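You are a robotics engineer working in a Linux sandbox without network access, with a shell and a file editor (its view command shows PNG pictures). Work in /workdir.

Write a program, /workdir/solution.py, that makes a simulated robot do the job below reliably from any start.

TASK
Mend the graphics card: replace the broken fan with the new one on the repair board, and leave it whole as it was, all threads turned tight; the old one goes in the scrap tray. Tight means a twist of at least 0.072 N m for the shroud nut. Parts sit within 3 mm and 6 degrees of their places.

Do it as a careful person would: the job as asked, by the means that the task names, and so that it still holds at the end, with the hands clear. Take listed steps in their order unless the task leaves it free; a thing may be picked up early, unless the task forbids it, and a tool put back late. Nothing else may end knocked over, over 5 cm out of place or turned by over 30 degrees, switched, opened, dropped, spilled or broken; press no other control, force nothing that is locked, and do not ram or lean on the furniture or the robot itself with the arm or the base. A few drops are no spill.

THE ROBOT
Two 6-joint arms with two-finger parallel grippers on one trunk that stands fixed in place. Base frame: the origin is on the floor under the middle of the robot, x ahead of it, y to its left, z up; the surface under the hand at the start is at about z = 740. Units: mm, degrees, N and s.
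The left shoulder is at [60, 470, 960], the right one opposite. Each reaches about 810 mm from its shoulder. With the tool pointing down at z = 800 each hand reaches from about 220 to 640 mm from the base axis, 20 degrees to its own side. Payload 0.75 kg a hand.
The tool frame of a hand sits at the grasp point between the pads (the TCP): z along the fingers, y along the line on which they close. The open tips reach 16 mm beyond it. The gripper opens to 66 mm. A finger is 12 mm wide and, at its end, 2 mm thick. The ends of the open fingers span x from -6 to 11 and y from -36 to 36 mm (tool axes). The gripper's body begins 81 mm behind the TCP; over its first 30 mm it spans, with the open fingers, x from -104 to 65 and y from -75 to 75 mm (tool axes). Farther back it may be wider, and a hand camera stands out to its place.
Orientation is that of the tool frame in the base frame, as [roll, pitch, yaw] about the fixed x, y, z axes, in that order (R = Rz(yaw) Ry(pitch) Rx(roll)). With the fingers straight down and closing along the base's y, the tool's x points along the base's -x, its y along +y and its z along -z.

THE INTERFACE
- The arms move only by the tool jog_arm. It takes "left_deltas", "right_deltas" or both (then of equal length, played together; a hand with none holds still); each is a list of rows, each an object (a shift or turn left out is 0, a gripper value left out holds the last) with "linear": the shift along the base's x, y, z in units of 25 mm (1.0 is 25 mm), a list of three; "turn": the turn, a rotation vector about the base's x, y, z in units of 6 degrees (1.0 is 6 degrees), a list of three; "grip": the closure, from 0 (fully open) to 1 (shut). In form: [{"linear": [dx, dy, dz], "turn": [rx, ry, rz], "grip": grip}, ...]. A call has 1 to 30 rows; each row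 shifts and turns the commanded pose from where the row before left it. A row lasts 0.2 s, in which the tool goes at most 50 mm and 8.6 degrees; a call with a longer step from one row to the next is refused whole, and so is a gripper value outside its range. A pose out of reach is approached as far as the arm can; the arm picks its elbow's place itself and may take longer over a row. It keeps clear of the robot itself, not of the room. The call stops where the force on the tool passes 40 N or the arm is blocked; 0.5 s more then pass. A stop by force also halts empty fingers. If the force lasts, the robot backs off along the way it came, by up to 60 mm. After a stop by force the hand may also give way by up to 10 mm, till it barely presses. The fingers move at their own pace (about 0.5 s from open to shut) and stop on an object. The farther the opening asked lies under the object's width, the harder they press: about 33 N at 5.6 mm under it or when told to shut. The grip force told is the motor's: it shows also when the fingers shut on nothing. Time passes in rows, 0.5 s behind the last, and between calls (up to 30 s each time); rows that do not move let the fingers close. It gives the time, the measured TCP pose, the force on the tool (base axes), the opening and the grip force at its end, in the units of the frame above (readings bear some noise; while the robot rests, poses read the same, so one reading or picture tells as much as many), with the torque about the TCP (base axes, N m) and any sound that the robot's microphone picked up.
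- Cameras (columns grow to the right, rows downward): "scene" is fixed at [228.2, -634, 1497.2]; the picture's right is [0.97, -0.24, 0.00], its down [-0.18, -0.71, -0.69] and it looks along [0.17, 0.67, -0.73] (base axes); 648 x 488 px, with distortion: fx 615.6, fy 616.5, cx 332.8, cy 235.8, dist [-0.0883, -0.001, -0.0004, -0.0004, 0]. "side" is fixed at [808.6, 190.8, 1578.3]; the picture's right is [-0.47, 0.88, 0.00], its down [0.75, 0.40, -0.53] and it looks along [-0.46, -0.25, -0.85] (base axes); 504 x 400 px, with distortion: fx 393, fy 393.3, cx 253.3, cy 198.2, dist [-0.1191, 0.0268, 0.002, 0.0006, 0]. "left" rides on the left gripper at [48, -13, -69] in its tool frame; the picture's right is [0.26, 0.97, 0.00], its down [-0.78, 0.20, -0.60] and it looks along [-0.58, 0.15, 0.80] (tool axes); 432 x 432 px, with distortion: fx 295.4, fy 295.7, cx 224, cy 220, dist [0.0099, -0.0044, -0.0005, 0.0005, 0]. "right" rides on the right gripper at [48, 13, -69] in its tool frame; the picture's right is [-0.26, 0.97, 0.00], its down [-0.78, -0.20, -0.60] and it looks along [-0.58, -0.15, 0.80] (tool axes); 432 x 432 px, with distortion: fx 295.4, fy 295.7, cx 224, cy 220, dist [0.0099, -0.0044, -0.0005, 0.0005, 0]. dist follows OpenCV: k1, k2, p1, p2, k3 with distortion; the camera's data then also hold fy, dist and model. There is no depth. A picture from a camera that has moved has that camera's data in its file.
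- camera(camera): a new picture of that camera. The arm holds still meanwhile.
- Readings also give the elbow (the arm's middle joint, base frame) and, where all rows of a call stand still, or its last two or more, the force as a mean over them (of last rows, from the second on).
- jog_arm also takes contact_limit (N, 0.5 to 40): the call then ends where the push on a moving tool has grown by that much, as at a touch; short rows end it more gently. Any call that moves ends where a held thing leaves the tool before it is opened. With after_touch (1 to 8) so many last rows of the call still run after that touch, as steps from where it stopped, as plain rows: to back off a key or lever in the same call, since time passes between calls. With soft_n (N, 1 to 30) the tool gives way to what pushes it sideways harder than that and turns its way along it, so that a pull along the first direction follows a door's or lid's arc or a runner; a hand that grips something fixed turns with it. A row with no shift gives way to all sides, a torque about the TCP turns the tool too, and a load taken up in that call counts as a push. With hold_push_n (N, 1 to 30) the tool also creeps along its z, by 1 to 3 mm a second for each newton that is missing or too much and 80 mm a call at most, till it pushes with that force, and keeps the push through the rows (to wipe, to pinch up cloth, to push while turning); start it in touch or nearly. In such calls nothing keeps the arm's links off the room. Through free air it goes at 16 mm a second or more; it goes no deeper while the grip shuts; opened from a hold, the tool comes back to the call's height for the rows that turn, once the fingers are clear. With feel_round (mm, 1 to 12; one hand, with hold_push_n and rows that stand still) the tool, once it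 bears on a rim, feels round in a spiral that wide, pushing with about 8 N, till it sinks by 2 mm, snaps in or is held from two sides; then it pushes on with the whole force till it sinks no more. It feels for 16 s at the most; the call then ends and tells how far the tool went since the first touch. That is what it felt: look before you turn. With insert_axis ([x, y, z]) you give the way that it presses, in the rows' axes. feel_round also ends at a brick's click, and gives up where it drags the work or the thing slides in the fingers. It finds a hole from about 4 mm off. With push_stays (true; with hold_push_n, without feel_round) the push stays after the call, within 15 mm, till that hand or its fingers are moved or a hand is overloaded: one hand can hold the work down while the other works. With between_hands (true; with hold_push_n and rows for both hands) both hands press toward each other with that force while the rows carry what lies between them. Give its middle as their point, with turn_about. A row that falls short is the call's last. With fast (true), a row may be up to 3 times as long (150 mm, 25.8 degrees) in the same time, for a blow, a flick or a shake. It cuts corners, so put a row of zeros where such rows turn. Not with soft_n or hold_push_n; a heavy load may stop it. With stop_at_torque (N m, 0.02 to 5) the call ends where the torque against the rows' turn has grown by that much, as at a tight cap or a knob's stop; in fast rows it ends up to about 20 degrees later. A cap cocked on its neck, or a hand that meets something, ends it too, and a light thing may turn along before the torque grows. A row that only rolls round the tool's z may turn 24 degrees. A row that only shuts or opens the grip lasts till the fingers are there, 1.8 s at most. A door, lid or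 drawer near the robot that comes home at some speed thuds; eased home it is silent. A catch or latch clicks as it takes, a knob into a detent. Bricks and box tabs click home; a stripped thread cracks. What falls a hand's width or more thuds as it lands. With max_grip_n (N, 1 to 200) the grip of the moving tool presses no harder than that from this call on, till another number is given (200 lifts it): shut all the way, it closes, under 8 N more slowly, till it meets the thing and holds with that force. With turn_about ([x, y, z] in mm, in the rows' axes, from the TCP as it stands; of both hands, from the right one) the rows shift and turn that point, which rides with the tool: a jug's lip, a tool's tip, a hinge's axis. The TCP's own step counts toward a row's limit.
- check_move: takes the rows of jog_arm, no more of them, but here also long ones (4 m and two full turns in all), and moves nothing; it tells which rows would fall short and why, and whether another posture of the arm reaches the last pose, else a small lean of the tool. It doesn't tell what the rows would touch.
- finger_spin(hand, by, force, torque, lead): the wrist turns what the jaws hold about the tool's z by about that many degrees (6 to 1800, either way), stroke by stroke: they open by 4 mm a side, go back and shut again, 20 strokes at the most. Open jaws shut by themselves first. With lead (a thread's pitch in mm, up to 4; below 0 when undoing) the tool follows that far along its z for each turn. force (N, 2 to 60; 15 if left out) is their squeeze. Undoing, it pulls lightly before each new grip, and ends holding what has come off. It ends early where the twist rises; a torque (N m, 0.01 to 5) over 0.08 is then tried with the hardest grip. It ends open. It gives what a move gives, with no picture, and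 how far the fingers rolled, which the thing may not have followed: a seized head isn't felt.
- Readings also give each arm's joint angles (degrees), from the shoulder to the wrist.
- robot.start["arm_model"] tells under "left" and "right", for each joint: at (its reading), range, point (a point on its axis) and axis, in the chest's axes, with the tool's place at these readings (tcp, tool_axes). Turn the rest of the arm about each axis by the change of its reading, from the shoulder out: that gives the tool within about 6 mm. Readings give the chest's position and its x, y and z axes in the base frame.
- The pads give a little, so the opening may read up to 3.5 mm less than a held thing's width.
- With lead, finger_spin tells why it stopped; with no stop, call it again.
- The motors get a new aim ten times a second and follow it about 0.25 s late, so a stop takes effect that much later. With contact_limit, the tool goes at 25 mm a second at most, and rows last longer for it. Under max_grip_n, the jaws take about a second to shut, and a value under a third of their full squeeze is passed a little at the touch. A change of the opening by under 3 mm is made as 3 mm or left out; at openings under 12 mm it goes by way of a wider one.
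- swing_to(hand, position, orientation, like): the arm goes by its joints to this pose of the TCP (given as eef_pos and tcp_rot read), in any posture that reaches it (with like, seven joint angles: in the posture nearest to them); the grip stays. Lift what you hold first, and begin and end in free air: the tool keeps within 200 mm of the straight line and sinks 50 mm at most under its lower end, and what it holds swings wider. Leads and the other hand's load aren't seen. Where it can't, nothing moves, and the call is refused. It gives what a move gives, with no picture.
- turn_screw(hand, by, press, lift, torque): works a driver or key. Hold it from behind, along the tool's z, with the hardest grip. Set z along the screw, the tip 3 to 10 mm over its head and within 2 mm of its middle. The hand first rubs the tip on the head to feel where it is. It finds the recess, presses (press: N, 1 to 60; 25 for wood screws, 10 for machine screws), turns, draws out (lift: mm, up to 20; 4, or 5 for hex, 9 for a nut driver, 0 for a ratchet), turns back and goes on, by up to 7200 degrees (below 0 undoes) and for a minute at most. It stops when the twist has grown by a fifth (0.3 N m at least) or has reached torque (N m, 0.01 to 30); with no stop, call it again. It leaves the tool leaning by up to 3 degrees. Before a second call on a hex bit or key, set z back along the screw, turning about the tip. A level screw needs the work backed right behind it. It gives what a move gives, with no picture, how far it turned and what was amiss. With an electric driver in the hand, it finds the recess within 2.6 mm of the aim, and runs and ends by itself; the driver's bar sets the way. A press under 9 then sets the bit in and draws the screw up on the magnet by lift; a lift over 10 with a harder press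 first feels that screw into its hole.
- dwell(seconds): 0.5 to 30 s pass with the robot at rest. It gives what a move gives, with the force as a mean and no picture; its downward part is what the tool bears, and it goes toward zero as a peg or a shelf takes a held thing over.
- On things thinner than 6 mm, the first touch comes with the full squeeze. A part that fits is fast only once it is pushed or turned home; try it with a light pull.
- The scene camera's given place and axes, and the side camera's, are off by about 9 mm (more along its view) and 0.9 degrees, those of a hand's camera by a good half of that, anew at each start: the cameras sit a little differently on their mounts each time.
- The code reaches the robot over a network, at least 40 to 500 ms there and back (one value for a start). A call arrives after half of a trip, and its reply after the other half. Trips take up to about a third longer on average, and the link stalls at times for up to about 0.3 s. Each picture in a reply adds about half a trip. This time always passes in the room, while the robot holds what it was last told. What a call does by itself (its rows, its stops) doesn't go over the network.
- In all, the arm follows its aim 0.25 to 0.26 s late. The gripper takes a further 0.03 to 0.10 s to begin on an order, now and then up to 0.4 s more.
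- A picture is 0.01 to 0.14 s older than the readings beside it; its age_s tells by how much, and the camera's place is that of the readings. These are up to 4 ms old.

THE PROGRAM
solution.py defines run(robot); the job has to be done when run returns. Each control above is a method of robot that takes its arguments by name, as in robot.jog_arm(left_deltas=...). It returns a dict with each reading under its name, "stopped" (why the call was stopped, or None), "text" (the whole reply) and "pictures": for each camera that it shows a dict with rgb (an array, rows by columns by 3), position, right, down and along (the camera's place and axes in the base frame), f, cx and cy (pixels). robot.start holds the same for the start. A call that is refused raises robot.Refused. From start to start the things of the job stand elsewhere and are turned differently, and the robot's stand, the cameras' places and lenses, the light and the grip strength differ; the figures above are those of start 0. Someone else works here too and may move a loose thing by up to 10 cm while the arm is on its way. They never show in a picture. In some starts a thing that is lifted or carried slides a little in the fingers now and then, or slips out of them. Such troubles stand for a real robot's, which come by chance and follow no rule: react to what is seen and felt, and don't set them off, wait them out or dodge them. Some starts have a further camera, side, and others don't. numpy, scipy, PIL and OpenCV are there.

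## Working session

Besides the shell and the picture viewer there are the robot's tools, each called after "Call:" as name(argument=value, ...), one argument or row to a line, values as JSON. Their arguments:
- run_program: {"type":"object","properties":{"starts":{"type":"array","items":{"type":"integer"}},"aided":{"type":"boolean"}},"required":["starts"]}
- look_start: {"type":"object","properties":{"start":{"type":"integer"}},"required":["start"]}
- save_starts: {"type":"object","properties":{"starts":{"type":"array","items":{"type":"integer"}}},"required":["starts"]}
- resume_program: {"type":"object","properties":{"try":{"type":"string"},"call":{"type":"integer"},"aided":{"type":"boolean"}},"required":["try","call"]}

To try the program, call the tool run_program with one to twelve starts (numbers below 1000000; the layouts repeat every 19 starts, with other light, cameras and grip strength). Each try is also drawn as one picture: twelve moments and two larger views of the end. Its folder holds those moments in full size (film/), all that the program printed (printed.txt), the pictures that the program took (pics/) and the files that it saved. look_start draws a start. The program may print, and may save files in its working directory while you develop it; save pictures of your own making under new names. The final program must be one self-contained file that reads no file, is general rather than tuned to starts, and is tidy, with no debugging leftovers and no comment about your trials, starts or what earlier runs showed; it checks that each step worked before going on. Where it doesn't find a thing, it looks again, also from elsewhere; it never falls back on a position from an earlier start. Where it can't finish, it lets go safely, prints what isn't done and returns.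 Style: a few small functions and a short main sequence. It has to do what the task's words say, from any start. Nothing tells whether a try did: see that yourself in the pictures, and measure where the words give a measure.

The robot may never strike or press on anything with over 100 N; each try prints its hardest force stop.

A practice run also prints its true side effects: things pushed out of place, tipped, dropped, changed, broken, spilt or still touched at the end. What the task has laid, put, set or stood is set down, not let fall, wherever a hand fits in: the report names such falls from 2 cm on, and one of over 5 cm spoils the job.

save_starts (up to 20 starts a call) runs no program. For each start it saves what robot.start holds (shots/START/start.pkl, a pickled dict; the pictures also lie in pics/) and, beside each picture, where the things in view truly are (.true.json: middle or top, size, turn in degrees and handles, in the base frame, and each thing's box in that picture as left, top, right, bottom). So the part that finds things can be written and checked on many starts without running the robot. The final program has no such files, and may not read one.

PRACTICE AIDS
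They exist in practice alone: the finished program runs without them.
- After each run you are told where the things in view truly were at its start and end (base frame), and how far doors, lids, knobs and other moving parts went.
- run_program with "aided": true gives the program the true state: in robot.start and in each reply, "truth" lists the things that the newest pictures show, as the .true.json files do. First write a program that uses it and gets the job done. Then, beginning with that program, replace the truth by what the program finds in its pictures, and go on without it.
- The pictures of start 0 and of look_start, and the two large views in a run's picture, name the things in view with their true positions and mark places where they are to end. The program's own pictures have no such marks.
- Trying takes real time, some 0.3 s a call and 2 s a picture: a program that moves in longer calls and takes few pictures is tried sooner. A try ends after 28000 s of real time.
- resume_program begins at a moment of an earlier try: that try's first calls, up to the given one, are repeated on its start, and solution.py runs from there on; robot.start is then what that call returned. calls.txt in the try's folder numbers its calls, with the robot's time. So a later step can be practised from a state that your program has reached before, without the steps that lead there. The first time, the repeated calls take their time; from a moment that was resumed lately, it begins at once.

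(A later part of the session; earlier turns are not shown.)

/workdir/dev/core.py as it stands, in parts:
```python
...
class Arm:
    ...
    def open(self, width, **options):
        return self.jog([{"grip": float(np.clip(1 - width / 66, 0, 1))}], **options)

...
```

```bash
cd /workdir && ls && ls dev && cat dev/core.py
```

```text
a.png
b.png
dev
m0.png
m12.png
m18.png
m6.png
pics
runs
shots
solution.py
start0
an1.py
arm0.py
base.py
core.py
dbg.py
exp1.py
fing.pkl
fit004.pkl
mont.py
mount004.pkl
ov.py
t1.py
t2.py
t3.py
t4.py
t5.py
vis0.py
import cv2
import numpy as np
from numpy.linalg import inv, norm
from scipy.ndimage import gaussian_filter1d, map_coordinates
from scipy.spatial.transform import Rotation


# ---------------------------------------------------------------- poses

def pose(place=(0, 0, 0), turn=(0, 0, 0)):
    """A 4 x 4 pose from a place and a rotation vector in degrees."""
    T = np.eye(4)
    T[:3, :3] = cv2.Rodrigues(np.radians(np.array(turn, float)))[0]
    T[:3, 3] = place
    return T


def turn_of(R):
    return Rotation.from_matrix(R[:3, :3]).as_rotvec(degrees=True)


def gap(goal, T):
    """The shift and the turn that take pose T to the goal."""
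    return np.r_[goal[:3, 3] - T[:3, 3], turn_of(goal[:3, :3] @ T[:3, :3].T)]


def carry(T, points):
    return np.asarray(points, float) @ T[:3, :3].T + T[:3, 3]


def raised(T, height):
    return pose((0, 0, height)) @ T


def flat(place, yaw=0):
    return pose(place, (0, 0, yaw))


def downward(place, yaw=0, lean=0):
    """The tool pointing down; a lean takes the wrist to the camera's side."""
    return flat(place, yaw) @ pose(turn=(0, 180 - lean, 0))


def heading(T):
    return np.degrees(np.arctan2(-T[0, 1], T[1, 1]))


def between(A, B, share):
    """The pose part way from A to B; the heading never passes through 180."""
    a, b = heading(A), heading(B)
    start, end = flat((0, 0, 0), -a) @ A, flat((0, 0, 0), -b) @ B
    T = flat((0, 0, 0), a + (b - a) * share) @ pose(turn=gap(end, start)[3:] * share) @ start
    T[:3, 3] = A[:3, 3] + (B[:3, 3] - A[:3, 3]) * share
    return T


# ---------------------------------------------------------------- outlines
# An outline has a row for each sample: point, direction along the edge, direction out of the thing.

def line(a, b, out, step=2.5):
    a, b = np.array(a, float), np.array(b, float)
    count = max(2, int(norm(b - a) / step))
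    share = (np.arange(count)[:, None] + 0.5) / count
    return np.c_[a + (b - a) * share, np.tile(np.r_[(b - a) / norm(b - a), out], (count, 1))]


def ring(middle, radius, sign=1, count=40):
    angle = np.arange(count) * 2 * np.pi / count
    out = np.c_[np.cos(angle), np.sin(angle), 0 * angle]
    return np.c_[np.array(middle) + radius * out, np.cross((0, 0, 1), out), sign * out]


def rectangle(x, y, z, corner):
    return np.vstack([line((s * x, corner - y, z), (s * x, y - corner, z), (s, 0, 0)) for s in (-1, 1)]
                     + [line((corner - x, s * y, z), (x - corner, s * y, z), (0, s, 0)) for s in (-1, 1)])


def facing(outline, eye):
    """Which samples have their wall turned to the eye."""
    sight = eye - outline[:, :3]
    return (sight * outline[:, 6:]).sum(1) > 0.03 * norm(sight, axis=1)


def silhouette(outline, eye, depth):
    """The outline of an upright prism: walls that face the eye end at their foot."""
    seen = outline.copy()
    seen[facing(outline, eye), 2] -= depth
    return seen


def finger_outline(width):
    edges = []
    for s in (-1, 1):
        y = s * width / 2
        edges += [line((8.7, y + s * 3.1, 14.2), (15.9, y + s * 17.5, -20), (1, s, 1), 1.5),
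                  line((-1.9, y + s * 0.15, 13.4), (-21.2, y + s * 5.5, -40), (-1, -s, 0), 2),
                  line((7, y, 16.1), (0.4, y - s * 0.1, 15.9), (0, 0, 1), 0.8)]
    return [("dark", np.vstack(edges))]


def finger_bodies(width):
    corners = np.array([(8.3, 0, 16), (8.3, 2.4, 16), (-1, 0, 16), (-1, 2.4, 16), (20, 5.5, -40),
                        (20, 26, -40), (-21, 5.5, -40), (-27, 7, -56), (-27, 30, -56), (16, 7, -56)])
    return [(corners + (0, width / 2, 0)) * (1, s, 1) for s in (-1, 1)]


# ---------------------------------------------------------------- pictures

class Picture:
    """A camera's picture, with the means to fit outlines to its edges."""

    def __init__(self, data):
        self.rgb = data["rgb"]
        self.focal = np.array([data["f"], data.get("fy", data["f"])])
        self.centre = np.array([data["cx"], data["cy"]])
        self.dist = np.array(data.get("dist", np.zeros(5)), float)
        self.given = pose(data["position"], turn_of(np.c_[data["right"], data["down"], data["along"]]))
        self.hidden = np.zeros(self.rgb.shape[:2], np.uint8)
        r, g, b = np.moveaxis(self.rgb.astype(np.float32), 2, 0)
        self.layers = {"red": r - g, "dark": -12 * np.sqrt(np.maximum(np.maximum(r, g), b)),
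                       "pale": r, "bright": (r + g + b) / 3}

    def project(self, points):
        """Pixels of points that are given in the camera's frame."""
        k1, k2, p1, p2, k3 = self.dist
        x, y = (points[:, :2] / np.maximum(points[:, 2:], 1)).T
        rr = np.minimum(x * x + y * y, 2)
        radial = 1 + rr * (k1 + rr * (k2 + rr * k3))
        return np.c_[x * radial + 2 * p1 * x * y + p2 * (rr + 2 * x * x),
                     y * radial + 2 * p2 * x * y + p1 * (rr + 2 * y * y)] * self.focal + self.centre

    def hide(self, view, points):
        hull = cv2.convexHull(self.project(carry(view, points)).clip(-3000, 3000).astype(np.int32))
        cv2.fillConvexPoly(self.hidden, hull, 1)
        cv2.polylines(self.hidden, [hull], True, 1, 6)

    def shows(self, pixels):
        cell = np.round(pixels).astype(int)
        within = cell.clip(4, np.array(self.hidden.shape[::-1]) - 5)
        return (cell == within).all(1) & (self.hidden[within[:, 1], within[:, 0]] == 0)

    def trace(self, view, outline):
        """Pixels and outward normals of an outline."""
        pixels, along, out = (self.project(carry(view, outline[:, :3] + 0.2 * step))
                              for step in (0, outline[:, 3:6], outline[:, 6:]))
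        normals = (along - pixels)[:, ::-1] * (1, -1)
        normals *= np.sign((normals * (out - pixels)).sum(1, keepdims=True))
        return pixels, normals / (norm(normals, axis=1, keepdims=True) + 1e-9)

    def edges(self, layer, pixels, normals, reach):
        """How far along each normal the layer falls off; NaN where it doesn't."""
        steps = np.arange(-reach - 2, reach + 2.1, 0.5)
        probes = pixels[:, None] + steps[:, None] * normals[:, None]
        aside = normals[:, None, ::-1] * (1, -1)
        profile = sum(map_coordinates(self.layers[layer], (probes + k * aside).T[::-1], order=1, mode="nearest")
                      for k in (-1, 0, 1)).T / 3
        fall = -2 * gaussian_filter1d(profile, 1.4, axis=1, order=1)
        before, here, after = fall[:, 3:-5], fall[:, 4:-4], fall[:, 5:-3]
        peaks = here * ((here >= before) & (here >= after) & (here > 4)) * np.exp(-0.5 * (steps[4:-4] / reach) ** 2)
        best = np.arange(len(pixels)), peaks.argmax(1)
        bend = np.minimum(before[best] - 2 * here[best] + after[best], -1e-6)
        offset = steps[4:-4][best[1]] + 0.25 * (before[best] - after[best]) / bend
        return np.where(peaks[best] > 0, offset, np.nan)

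    def match(self, view, shape, reach):
        """The visible samples of a shape, with the edge pixels found for them and their normals."""
        found = [np.zeros((0, 7))]
        for layer, outline in shape(inv(view)[:3, 3]):
            pixels, normals = self.trace(view, outline)
            seen = self.shows(pixels)
            if seen.any():
                offset = self.edges(layer, pixels[seen], normals[seen], reach)
                found.append(np.c_[outline[seen, :3], pixels[seen] + offset[:, None] * normals[seen], normals[seen]])
        return np.vstack(found)

    def miss(self, view, found):
        return ((found[:, 3:5] - self.project(carry(view, found[:, :3]))) * found[:, 5:]).sum(1)


def fit(sights, guess, spread, reach, start=None):
    """Refines parameters, known as guess with covariance spread, until shapes lie on their edges.

    A sight is (picture, view, shape): view(x) is the shape's pose in the camera's frame, and
    shape(eye) gives its outlines. Returns the parameters, their covariance, and for how many
    samples, and what share of those in view, an edge lies within a pixel.
    """
    x, prior = np.array(guess if start is None else start, float), inv(spread)
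    for reach in [r for r in (20, 14, 10, 7, 5, 3.5, 2.5, 2) if r <= reach]:
        found = [picture.match(view(x), shape, reach) for picture, view, shape in sights]

        def misses(values):
            return np.concatenate([picture.miss(view(values), f) for (picture, view, _), f in zip(sights, found)])

        miss = misses(x)
        known = np.isfinite(miss)
        slope = np.stack([(miss - misses(x + step))[known] / 0.01 for step in np.eye(len(x)) * 0.01], 1)
        change = np.zeros(len(x))
        for scale in reach / np.array([1, 2, 3, 3.5, 3.5]):
            weight = (1 + ((miss[known] - slope @ change) / scale) ** 2) ** -2 / (reach / 2) ** 2
            information = slope.T @ (slope * weight[:, None]) + prior
            change = np.linalg.solve(information, slope.T @ (weight * miss[known]) - prior @ (x - guess))
        x = x + change
    hits = int((np.abs(misses(x)) < 1).sum())
    return x, inv(information), hits, hits / max(len(miss), 1)


def best_start(sight, guess, spread, count=600):
    """Of many parameters drawn around the guess, those that put the shape most nearly on edges."""
    picture, view, shape = sight
    draws = np.random.default_rng(0).multivariate_normal(guess, spread, count)
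    scores = np.zeros(count)
    for layer, outline in shape(inv(view(guess))[:3, 3]):
        smooth = cv2.GaussianBlur(picture.layers[layer], (0, 0), 3)
        slope = np.dstack(np.gradient(smooth)[::-1])
        for i, x in enumerate(draws):
            pixels, normals = picture.trace(view(x), outline)
            seen = picture.shows(pixels)
            columns, rows = np.round(pixels[seen]).astype(int).T
            scores[i] += (-(slope[rows, columns] * normals[seen]).sum(1)).clip(0, 8).sum()
    return draws[np.argsort(-scores)[:6]]


def search(sights, guess, spread):
    """A fit from the best of several starts, for a guess that is only rough."""
    fits = [fit(sights, guess, spread, 14, start) for start in best_start(sights[0], guess, spread)]
    return max(fits, key=lambda result: result[2])


# ---------------------------------------------------------------- arms

JOINTS = [0, 1, 3, 4, 5, 6]
FRICTION = np.array([0.17, 1.0, 0.52, 0.2, 0.25, 0.22])   # degrees by which each joint trails its command
OFFSETS = np.array([1.2, 0.8, 0.8, 2.5, 2.5, 5.0])        # degrees by which each joint's reading may be off


class Arm:
    """One arm and its camera. Poses are true poses in the card's frame."""

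    def __init__(self, robot, side, base):
        self.robot, self.side = robot, side
        model, chest = robot.start["arm_model"][side], np.array(robot.start["chest position"])
        self.at = np.array(model["at"])[JOINTS]
        self.range = np.array(model["range"])[JOINTS]
        self.points = np.array(model["point"])[JOINTS] + chest
        self.axes = np.array(model["axis"])[JOINTS]
        self.axes /= norm(self.axes, axis=1, keepdims=True)
        self.tcp = pose(model["tcp"] + chest, turn_of(np.array(model["tool_axes"]).T))
        self.errors = np.r_[np.zeros(6), base]
        self.spread = np.diag(np.r_[OFFSETS, 12, 12, 5, 3] ** 2)
        self.trail = np.array([-FRICTION, FRICTION])
        self.q = np.array(model["at"])[JOINTS]
        self.read(robot.start)
        self.command = self.reading.copy()
        self.mount = inv(self.reading) @ Picture(robot.start["pictures"][side]).given

    def chain(self, q):
        """The tool's pose in the base frame at these joint angles, and its change per degree."""
        T, axes, points = np.eye(4), [], []
        for axis, point, angle in zip(self.axes, self.points, q - self.at):
            axes.append(T[:3, :3] @ axis)
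            points.append(carry(T, point))
            joint = pose(point, axis * angle)
            joint[:3, 3] -= joint[:3, :3] @ point
            T = T @ joint
        T = T @ self.tcp
        return T, np.r_[np.radians(np.cross(axes, T[:3, 3] - points)).T, np.transpose(axes)]

    def solve(self, goal, q):
        """The joint angles, near q, for a pose in the base frame."""
        for _ in range(40):
            T, slope = self.chain(q)
            step = np.linalg.solve(slope.T @ slope + 1e-3 * np.eye(6), slope.T @ gap(goal, T))
            q = (q + step / max(1, np.abs(step).max() / 12)).clip(*self.range.T)
            if np.abs(step).max() < 0.003:
                break
        return q

    def placed(self, errors):
        return flat(errors[6:9], errors[9]) @ self.chain(self.q + errors[:6])[0]

    @property
    def tool(self):
        return self.placed(self.errors)

    def angles_for(self, goal, near):
        offsets = self.errors[:6]
        return self.solve(inv(flat(self.errors[6:9], self.errors[9])) @ goal, near + offsets) - offsets

    def read(self, reply):
        self.reply, before = reply, self.q
        turn = Rotation.from_euler("xyz", reply[self.side + "_tcp_rot"], degrees=True)
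        self.reading = pose(reply[self.side + "_eef_pos"], turn.as_rotvec(degrees=True))
        self.q = self.solve(self.reading, np.array(reply[self.side + "_joint angles"])[JOINTS])
        self.width = reply[self.side + "_width"]
        self.spread[:6, :6] += np.diag(np.minimum(0.03 + 0.01 * np.abs(self.q - before), 0.15) ** 2)
        return reply

    def jog(self, rows, **options):
        for first in range(0, len(rows), 30):
            self.read(self.robot.jog_arm(**{self.side + "_deltas": rows[first:first + 30]}, **options))
            if self.reply["stopped"]:
                self.command = self.reading.copy()
                break
        return self.reply

    def rows_to(self, q):
        """The rows that take the command to these joint angles."""
        goal = self.chain(q)[0]
        step, self.command = gap(goal, self.command), goal
        count = int(max(norm(step[:3]) / 48, norm(step[3:]) / 8.4)) + 1
        return [{"linear": list(step[:3] / 25 / count), "turn": list(step[3:] / 6 / count)} for _ in range(count)]

    def steer(self, goal, step=30, free=True):
        """One straight move, with each joint's command leading it by what its friction takes."""
        start, q, first = self.tool, self.q, self.q
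        count = int(max(norm(gap(goal, start)[:3]) / step, abs(heading(goal) - heading(start)) / 7.5,
                        norm(goal[:3, 2] - start[:3, 2]) * 10)) + 1
        least = 0.2 / norm(self.chain(q)[1] * np.c_[[1, 1, 1, 1.2, 1.2, 1.2]], axis=0) / count
        lead, rows = (self.solve(self.command, q) - q).clip(*self.trail), []
        for i in range(1, count + 1):
            onward = self.angles_for(between(start, goal, i / count), q)
            way = np.sign(onward - q) * (np.abs(onward - q) > least)
            lead = np.choose(way.astype(int) + 1, [self.trail[0], lead, self.trail[1]])
            if i == 1 and count > 1:
                rows += self.rows_to(q + lead * 0.8)
            q = np.where(way == 0, q, onward) if count == 1 else onward
            rows += self.rows_to(q + lead)
        self.jog(rows)
        if free and not self.reply["stopped"]:
            self.learn_friction(way * (np.abs(self.q - first) > 0.12), count > 2)

    def learn_friction(self, way, far):
        lead = self.solve(self.command, self.q) - self.q
        for joint, value in enumerate(lead):
            low, high = self.trail[:, joint]
            edge = 1 if value > high else 0 if value < low else {1: 1, -1: 0}.get(way[joint])
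            if edge is not None:
                width = high - low if far else abs(value - self.trail[1 - edge, joint])
                width = np.clip((width + high - low) / 2, 1.2 * FRICTION[joint], 2.8 * FRICTION[joint])
                self.trail[:, joint] = (value - width, value) if edge else (value, value + width)

    def go(self, goal, within=0.6, step=30):
        for _ in range(6):
            self.steer(goal, step)
            miss = gap(goal, self.tool)
            if norm(miss[:3]) < within and norm(miss[3:]) < max(within, 0.6):
                break

    def open(self, width, **options):
        return self.jog([{"grip": float(np.clip(1 - width / 66, 0, 1))}], **options)

    def picture(self):
        picture = Picture(self.robot.camera(camera=self.side)["pictures"][self.side])
        for body in finger_bodies(self.width):
            picture.hide(inv(self.mount), body)
        return picture

    def calibrate(self):
        """Finds how the camera sits on its mount, from the fingers at two openings."""
        sights, given = [], self.mount
        for width in (38, 66):
            self.open(width)
            outline = finger_outline(self.width)
            picture = Picture(self.robot.camera(camera=self.side)["pictures"][self.side])
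            sights.insert(0, (picture, lambda x: inv(given @ pose(x[:3], x[3:])), lambda eye, o=outline: o))
        x, _, hits, share = search(sights, np.zeros(6), np.diag([3.5] * 3 + [0.5] * 3) ** 2)
        self.mount = given @ pose(x[:3], x[3:])
        return share

    def locate(self, picture, shape, rough=False):
        """Corrects the arm's errors from a picture of a shape that is fixed in the card's frame."""
        sights = [(picture, lambda x: inv(self.placed(x) @ self.mount), shape)]
        result = search(sights, self.errors, self.spread) if rough else fit(sights, self.errors, self.spread, 7)
        self.errors, self.spread = result[:2]
        return result[2:]
```

```bash
cd /workdir && cat dev/exp1.py && cat dev/dbg.py && cat dev/mont.py && ls runs/005_start9 runs/005_start9/pics | head -150
```

```text
def shroud_shape(eye):
    o=np.vstack([rectangle(29.05,78.1,41,4)]+[ring((0,s*31,41),22.85,-1) for s in (-1,1)])
    return [("red",o[~facing(o,eye)])]
def run(robot):
    C=np.array([t['centre'] for t in robot.start['truth'] if t['name']=='fan shroud'][0]);C[2]=748
    L,R=[Arm(robot,s,np.r_[-C,0]) for s in ('left','right')]
    for A,sg in ((L,1),(R,-1)): A.go(downward((-30,sg*250,200)),5)
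    for A,sg in ((L,1),(R,-1)):
        A.go(downward((-30,sg*150,150)),5); m=A.mount; print('calib',A.calibrate(),gap(A.mount,m))
        A.go(downward((0,sg*40,150)),5); A.locate(A.picture(),shroud_shape,True)
        A.go(downward((0,sg*69,110),-90*sg),2); A.locate(A.picture(),shroud_shape)
        A.open(36)
        A.go(downward((0,sg*69,85),-90*sg)); A.locate(A.picture(),shroud_shape)
        A.go(downward((0,sg*69,85),-90*sg))
        A.go(downward((0,sg*69,62),-90*sg),step=4); A.locate(A.picture(),shroud_shape)
        for k in range(4):
            r=A.read(robot.finger_spin(hand=A.side,by=-900,lead=-1.0)); print(r['text']); print(A.tool[:3,3],heading(A.tool),A.tool[:3,2],A.width)
            A.command=A.reading.copy(); A.picture()
            if A.width<18: break
        A.go(raised(A.tool,20),2,step=4); A.picture(); robot.camera(camera='scene')
        A.go(downward((-80,sg*130,90),-90*sg),2); A.picture()
        A.go(downward((-80,sg*130,20),-90*sg),1,step=8); A.picture()
        A.open(36); A.picture()
        A.go(downward((-80,sg*130,80),-90*sg),3,step=8); A.picture()
        A.go(downward((-30,sg*250,200)),5)
    A=L;sg=1
    A.open(66)
    A.go(downward((0,0,90),-90),2); A.locate(A.picture(),shroud_shape)
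    A.go(downward((0,0,65),-90)); A.locate(A.picture(),shroud_shape)
    A.go(downward((0,0,65),-90))
    A.go(downward((0,0,45),-90),step=4); A.locate(A.picture(),shroud_shape)
    A.open(0); print(A.width); A.picture()
    A.go(downward((0,0,65),-90),1,step=2); A.picture()
    A.go(downward((0,0,85),-90),2,step=4); A.picture()
    A.go(downward((-90,0,85),-90),2); A.picture()
    A.go(downward((-90,0,17),-90),1,step=8); A.picture()
    A.open(66)
    A.go(downward((-90,0,70),-90),2,step=6); A.picture()
    for p,y in (((0,31,110),-90),((0,31,70),0),((0,0,110),0),((0,69,80),0),((0,31,70),90),((0,31,62),-90),((0,31,62),-90)):
        A.go(downward(p,y)); A.picture()
    A.go(downward((0,31,42),-90),step=4); A.picture()
    A.open(0); print(A.width); A.picture()
    A.go(downward((0,31,55),-90),1,step=2); A.picture()
    A.go(downward((0,31,75),-90),2,step=4); A.picture()
    A.go(downward((80,100,75),-90),2)
    A.go(downward((80,100,16),-90),1,step=8); A.open(66)
    A.go(downward((80,100,80),-90),3,step=8)
    for p,y in (((0,31,110),-90),((0,31,70),0),((0,0,110),0),((0,69,80),0),((0,31,70),90),((0,31,62),-90),((0,-10,70),-90)):
        A.go(downward(p,y),2); A.picture()


# ======================= DEV ONLY
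import pickle, time, traceback
np.set_printoptions(precision=2, suppress=True, linewidth=200)
LOG = []
class Proxy:
    def __init__(s, robot):
        s._r = robot; s.start = robot.start; s.Refused = robot.Refused; s.n = 0; LOG.append(('start', {}, robot.start))
    def __getattr__(s, name):
        def f(**k):
            r = getattr(s._r, name)(**k); s.n += 1; LOG.append((name, k, r))
            if r.get('stopped'): print('  #', s.n, name, 'STOPPED', r['stopped'])
            extra = [l for l in r['text'].split('\n') if not l.startswith(('time', 'left_', 'right_', 'chest', 'taken', 'left joints allow', 'right joints allow'))]
            if extra: print('  #', s.n, name, {a: b for a, b in k.items() if 'deltas' not in a}, extra)
            return r
        return f
STATE = []
_go = Arm.go
def go(s, goal, *a, **k):
    n = s.robot.n; r = _go(s, goal, *a, **k)
    print('  go', s.side, goal[:3, 3], 'calls', s.robot.n - n, 'miss', gap(goal, s.tool), '#', s.robot.n); return r
Arm.go = go
_pic = Arm.picture
def pic(s, *a, **k):
    p = _pic(s, *a, **k); p.n = s.robot.n
    STATE.append(dict(n=p.n, side=s.side, q=s.q.copy(), errors=s.errors.copy(), spread=s.spread.copy(), mount=s.mount.copy(), tool=s.tool, width=s.width)); return p
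Arm.picture = pic
_loc = Arm.locate
def loc(s, p, *a, **k):
    T = s.tool; r = _loc(s, p, *a, **k)
    print('  locate', s.side, '#', s.robot.n, r, 'jump', gap(s.tool, T), 'err', s.errors); STATE[-1]['located'] = s.tool; return r
Arm.locate = loc
_run = run
def run(robot):
    t = time.time(); c = time.process_time()
    try: _run(Proxy(robot))
    except Exception: traceback.print_exc(); print(traceback.format_exc())
    print('real', time.time() - t, 'cpu', time.process_time() - c)
    pickle.dump((LOG, STATE), open('log.pkl', 'wb'))
import sys,glob
from PIL import Image, ImageDraw
def mont(files,out,cols=3,scale=1.5):
    ims=[Image.open(f).convert('RGB') for f in files]
    w=int(max(i.size[0] for i in ims)*scale);h=int(max(i.size[1] for i in ims)*scale)
    W=Image.new('RGB',(w*cols,h*((len(ims)+cols-1)//cols)))
    for i,(im,f) in enumerate(zip(ims,files)):
        im=im.resize((int(im.size[0]*scale),int(im.size[1]*scale)),Image.BICUBIC)
        ImageDraw.Draw(im).text((3,3),f.split('/')[-1],fill=(255,0,255))
        W.paste(im,((i%cols)*w,(i//cols)*h))
    W.save(out)
if __name__=='__main__':
    mont(sys.argv[4:],sys.argv[1],int(sys.argv[2]),float(sys.argv[3]))
runs/005_start9:
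calls.txt
film
film.png
log.pkl
pics
printed.txt
solution.py

runs/005_start9/pics:
000_left.json
000_left.png
000_right.json
000_right.png
000_scene.json
000_scene.png
000_side.json
000_side.png
008_left.json
008_left.png
010_left.json
010_left.png
013_left.json
013_left.png
018_left.json
018_left.png
021_left.json
021_left.png
036_left.json
036_left.png
040_left.json
040_left.png
043_left.json
043_left.png
045_left.json
045_left.png
047_left.json
047_left.png
052_left.json
052_left.png
053_scene.json
053_scene.png
060_left.json
060_left.png
068_left.json
068_left.png
070_left.json
070_left.png
078_left.json
078_left.png
089_right.json
089_right.png
091_right.json
091_right.png
095_right.json
095_right.png
099_right.json
099_right.png
107_right.json
107_right.png
121_right.json
121_right.png
123_right.json
123_right.png
126_right.json
126_right.png
127_scene.json
127_scene.png
131_right.json
131_right.png
138_right.json
138_right.png
140_right.json
140_right.png
144_right.json
144_right.png
153_left.json
153_left.png
161_left.json
161_left.png
174_left.json
174_left.png
176_left.json
176_left.png
184_left.json
184_left.png
188_left.json
188_left.png
192_left.json
192_left.png
199_left.json
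199_left.png
205_left.json
205_left.png
212_left.json
212_left.png
220_left.json
220_left.png
227_left.json
227_left.png
234_left.json
234_left.png
242_left.json
242_left.png
249_left.json
249_left.png
256_left.json
256_left.png
264_left.json
264_left.png
266_left.json
266_left.png
273_left.json
273_left.png
278_left.json
278_left.png
297_left.json
297_left.png
304_left.json
304_left.png
309_left.json
309_left.png
316_left.json
316_left.png
323_left.json
323_left.png
331_left.json
331_left.png
338_left.json
338_left.png
```

```bash
cd /workdir && P=runs/005_start9/pics; python3 dev/mont.py a.png 3 1.3 $P/021_left.png $P/036_left.png $P/040_left.png $P/043_left.png $P/045_left.png $P/047_left.png; head -60 runs/005_start9/calls.txt | cut -c1-200; python3 - <<'E'
import pickle
LOG,STATE=pickle.load(open('/workdir/runs/005_start9/log.pkl','rb'))
for i,(n,k,r) in enumerate(LOG[:50]):
    if n=='finger_spin': print(i,n,k,r['text'])
E
```

```text
1 1.7 s jog_arm
2 3.5 s jog_arm
3 5.2 s jog_arm
4 6.3 s jog_arm
5 7.2 s jog_arm
6 8.4 s jog_arm
7 8.8 s camera
8 10.2 s jog_arm
9 10.4 s camera
10 12.6 s jog_arm
11 12.8 s camera
12 17.1 s jog_arm
13 18.2 s jog_arm
14 19.1 s jog_arm
15 19.4 s camera
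16 20.7 s jog_arm
17 21.7 s jog_arm
18 21.9 s camera
19 23.0 s jog_arm
20 24.1 s jog_arm
21 25.0 s jog_arm
22 26.0 s jog_arm
23 27.0 s jog_arm
24 28.0 s jog_arm
25 30.3 s jog_arm
26 31.3 s jog_arm
27 32.2 s jog_arm
28 33.2 s jog_arm
29 34.3 s jog_arm
30 35.3 s jog_arm
31 35.6 s camera
32 141.2 s finger_spin
33 141.4 s camera
34 236.8 s finger_spin
35 237.1 s camera
36 239.6 s finger_spin
37 240.0 s camera
38 242.3 s finger_spin
39 242.6 s camera
40 244.9 s jog_arm
41 246.5 s jog_arm
42 247.5 s jog_arm
43 248.5 s jog_arm
44 248.8 s camera
45 249.2 s camera
46 254.9 s jog_arm
47 255.9 s jog_arm
48 257.2 s jog_arm
49 258.5 s jog_arm
50 260.0 s jog_arm
51 261.0 s jog_arm
52 261.2 s camera
53 263.9 s jog_arm
54 265.5 s jog_arm
55 267.1 s jog_arm
56 268.6 s jog_arm
57 270.2 s jog_arm
58 271.7 s jog_arm
59 271.9 s camera
60 273.2 s jog_arm
32 finger_spin {'hand': 'left', 'by': -900, 'lead': -1.0} time: 141.2
left_eef_pos: [334.4, 83.4, 804.6]
left_tcp_rot: [-179.4, 0.8, -60.4]
left_ft_force: [-2.7, 0.4, 1.8]
left_mean force: [-2.55, 0.03, 1.98]
left_wrist_torque: [-0.01, -0.1, 0.03]
left_width: 65.7
left_grasp_force: 0.1
left_joint angles: [54.9, 36.1, 0.0, 86.9, -0.8, 57.8, 174.9]
left_elbow: [189.0, 286.0, 1167.0]
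right_eef_pos: [311.5, -228.3, 950.7]
right_tcp_rot: [179.9, 0.2, 179.8]
right_ft_force: [1.9, 2.6, 0.3]
right_mean force: [1.79, 1.78, 1.44]
right_wrist_torque: [-0.1, 0.19, -0.02]
right_width: 66.1
right_grasp_force: 0.1
right_joint angles: [43.9, 1.7, 0.0, 109.3, 0.0, 68.9, 44.0]
right_elbow: [109.1, -423.1, 1258.0]
chest position: [-0.1, -0.1, 960.0]
chest axes: [[1.0, 0.0, 0.0001], [0.0, 1.0, 0.0], [-0.0001, 0.0, 1.0]]
fingers rolled: -254.0
strokes: 6
34 finger_spin {'hand': 'left', 'by': -900, 'lead': -1.0} time: 236.8
left_eef_pos: [352.3, 86.8, 803.1]
left_tcp_rot: [179.8, 0.8, -104.8]
left_ft_force: [3.0, -1.3, -0.6]
left_mean force: [3.67, -1.23, -1.1]
left_wrist_torque: [0.0, -0.12, 0.1]
left_width: 36.5
left_grasp_force: 13.0
left_joint angles: [52.8, 37.5, 0.0, 84.6, -0.6, 58.6, 128.3]
left_elbow: [199.0, 287.0, 1162.0]
right_eef_pos: [311.5, -228.3, 950.6]
right_tcp_rot: [179.9, 0.2, 179.8]
right_ft_force: [1.8, 0.6, 1.1]
right_mean force: [1.96, 1.58, 1.01]
right_wrist_torque: [-0.11, 0.17, 0.0]
right_width: 66.1
right_grasp_force: 0.0
right_joint angles: [43.9, 1.7, 0.0, 109.3, 0.0, 68.9, 44.0]
right_elbow: [109.1, -423.1, 1258.0]
chest position: [0.1, -0.1, 960.0]
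chest axes: [[1.0, 0.0, -0.0001], [0.0, 1.0, 0.0], [0.0001, 0.0, 1.0]]
fingers rolled: -341.0
strokes: 4
stopped: the grip shut on nothing
36 finger_spin {'hand': 'left', 'by': -900, 'lead': -1.0} time: 239.6
left_eef_pos: [352.6, 86.9, 803.0]
left_tcp_rot: [179.9, 0.7, -104.0]
left_ft_force: [6.2, -4.9, 0.6]
left_mean force: [6.73, -5.61, 0.52]
left_wrist_torque: [0.16, -0.05, 0.19]
left_width: 36.1
left_grasp_force: 16.9
left_joint angles: [52.8, 37.5, 0.0, 84.6, -0.5, 58.5, 129.0]
left_elbow: [199.0, 287.0, 1162.0]
right_eef_pos: [311.4, -228.3, 950.6]
right_tcp_rot: [179.9, 0.2, 179.8]
right_ft_force: [2.2, 1.5, 1.2]
right_mean force: [1.88, 1.65, 1.2]
right_wrist_torque: [-0.1, 0.17, 0.0]
right_width: 66.1
right_grasp_force: 0.0
right_joint angles: [43.9, 1.7, 0.0, 109.3, 0.0, 68.9, 44.0]
right_elbow: [109.1, -423.1, 1258.0]
chest position: [0.1, -0.1, 960.0]
chest axes: [[1.0, 0.0, -0.0001], [0.0, 1.0, 0.0], [0.0001, 0.0, 1.0]]
fingers rolled: 0.0
strokes: 0
stopped: the jaws are shut, and hold nothing
38 finger_spin {'hand': 'left', 'by': -900, 'lead': -1.0} time: 242.3
left_eef_pos: [352.6, 87.0, 802.9]
left_tcp_rot: [179.9, 0.7, -103.9]
left_ft_force: [3.3, -1.1, 2.8]
left_mean force: [3.29, -1.7, 0.83]
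left_wrist_torque: [-0.05, -0.25, 0.15]
left_width: 36.1
left_grasp_force: 16.7
left_joint angles: [52.8, 37.5, 0.0, 84.6, -0.5, 58.5, 129.2]
left_elbow: [199.0, 287.0, 1162.0]
right_eef_pos: [311.4, -228.3, 950.6]
right_tcp_rot: [179.9, 0.2, 179.8]
right_ft_force: [1.6, 1.9, 1.3]
right_mean force: [1.85, 1.56, 1.22]
right_wrist_torque: [-0.08, 0.19, -0.05]
right_width: 66.1
right_grasp_force: 0.1
right_joint angles: [43.9, 1.7, 0.0, 109.3, 0.0, 68.9, 44.0]
right_elbow: [109.1, -423.1, 1258.0]
chest position: [-0.0, -0.1, 960.0]
chest axes: [[1.0, 0.0, 0.0], [0.0, 1.0, 0.0], [0.0, 0.0, 1.0]]
fingers rolled: 0.0
strokes: 0
stopped: the jaws are shut, and hold nothing
```

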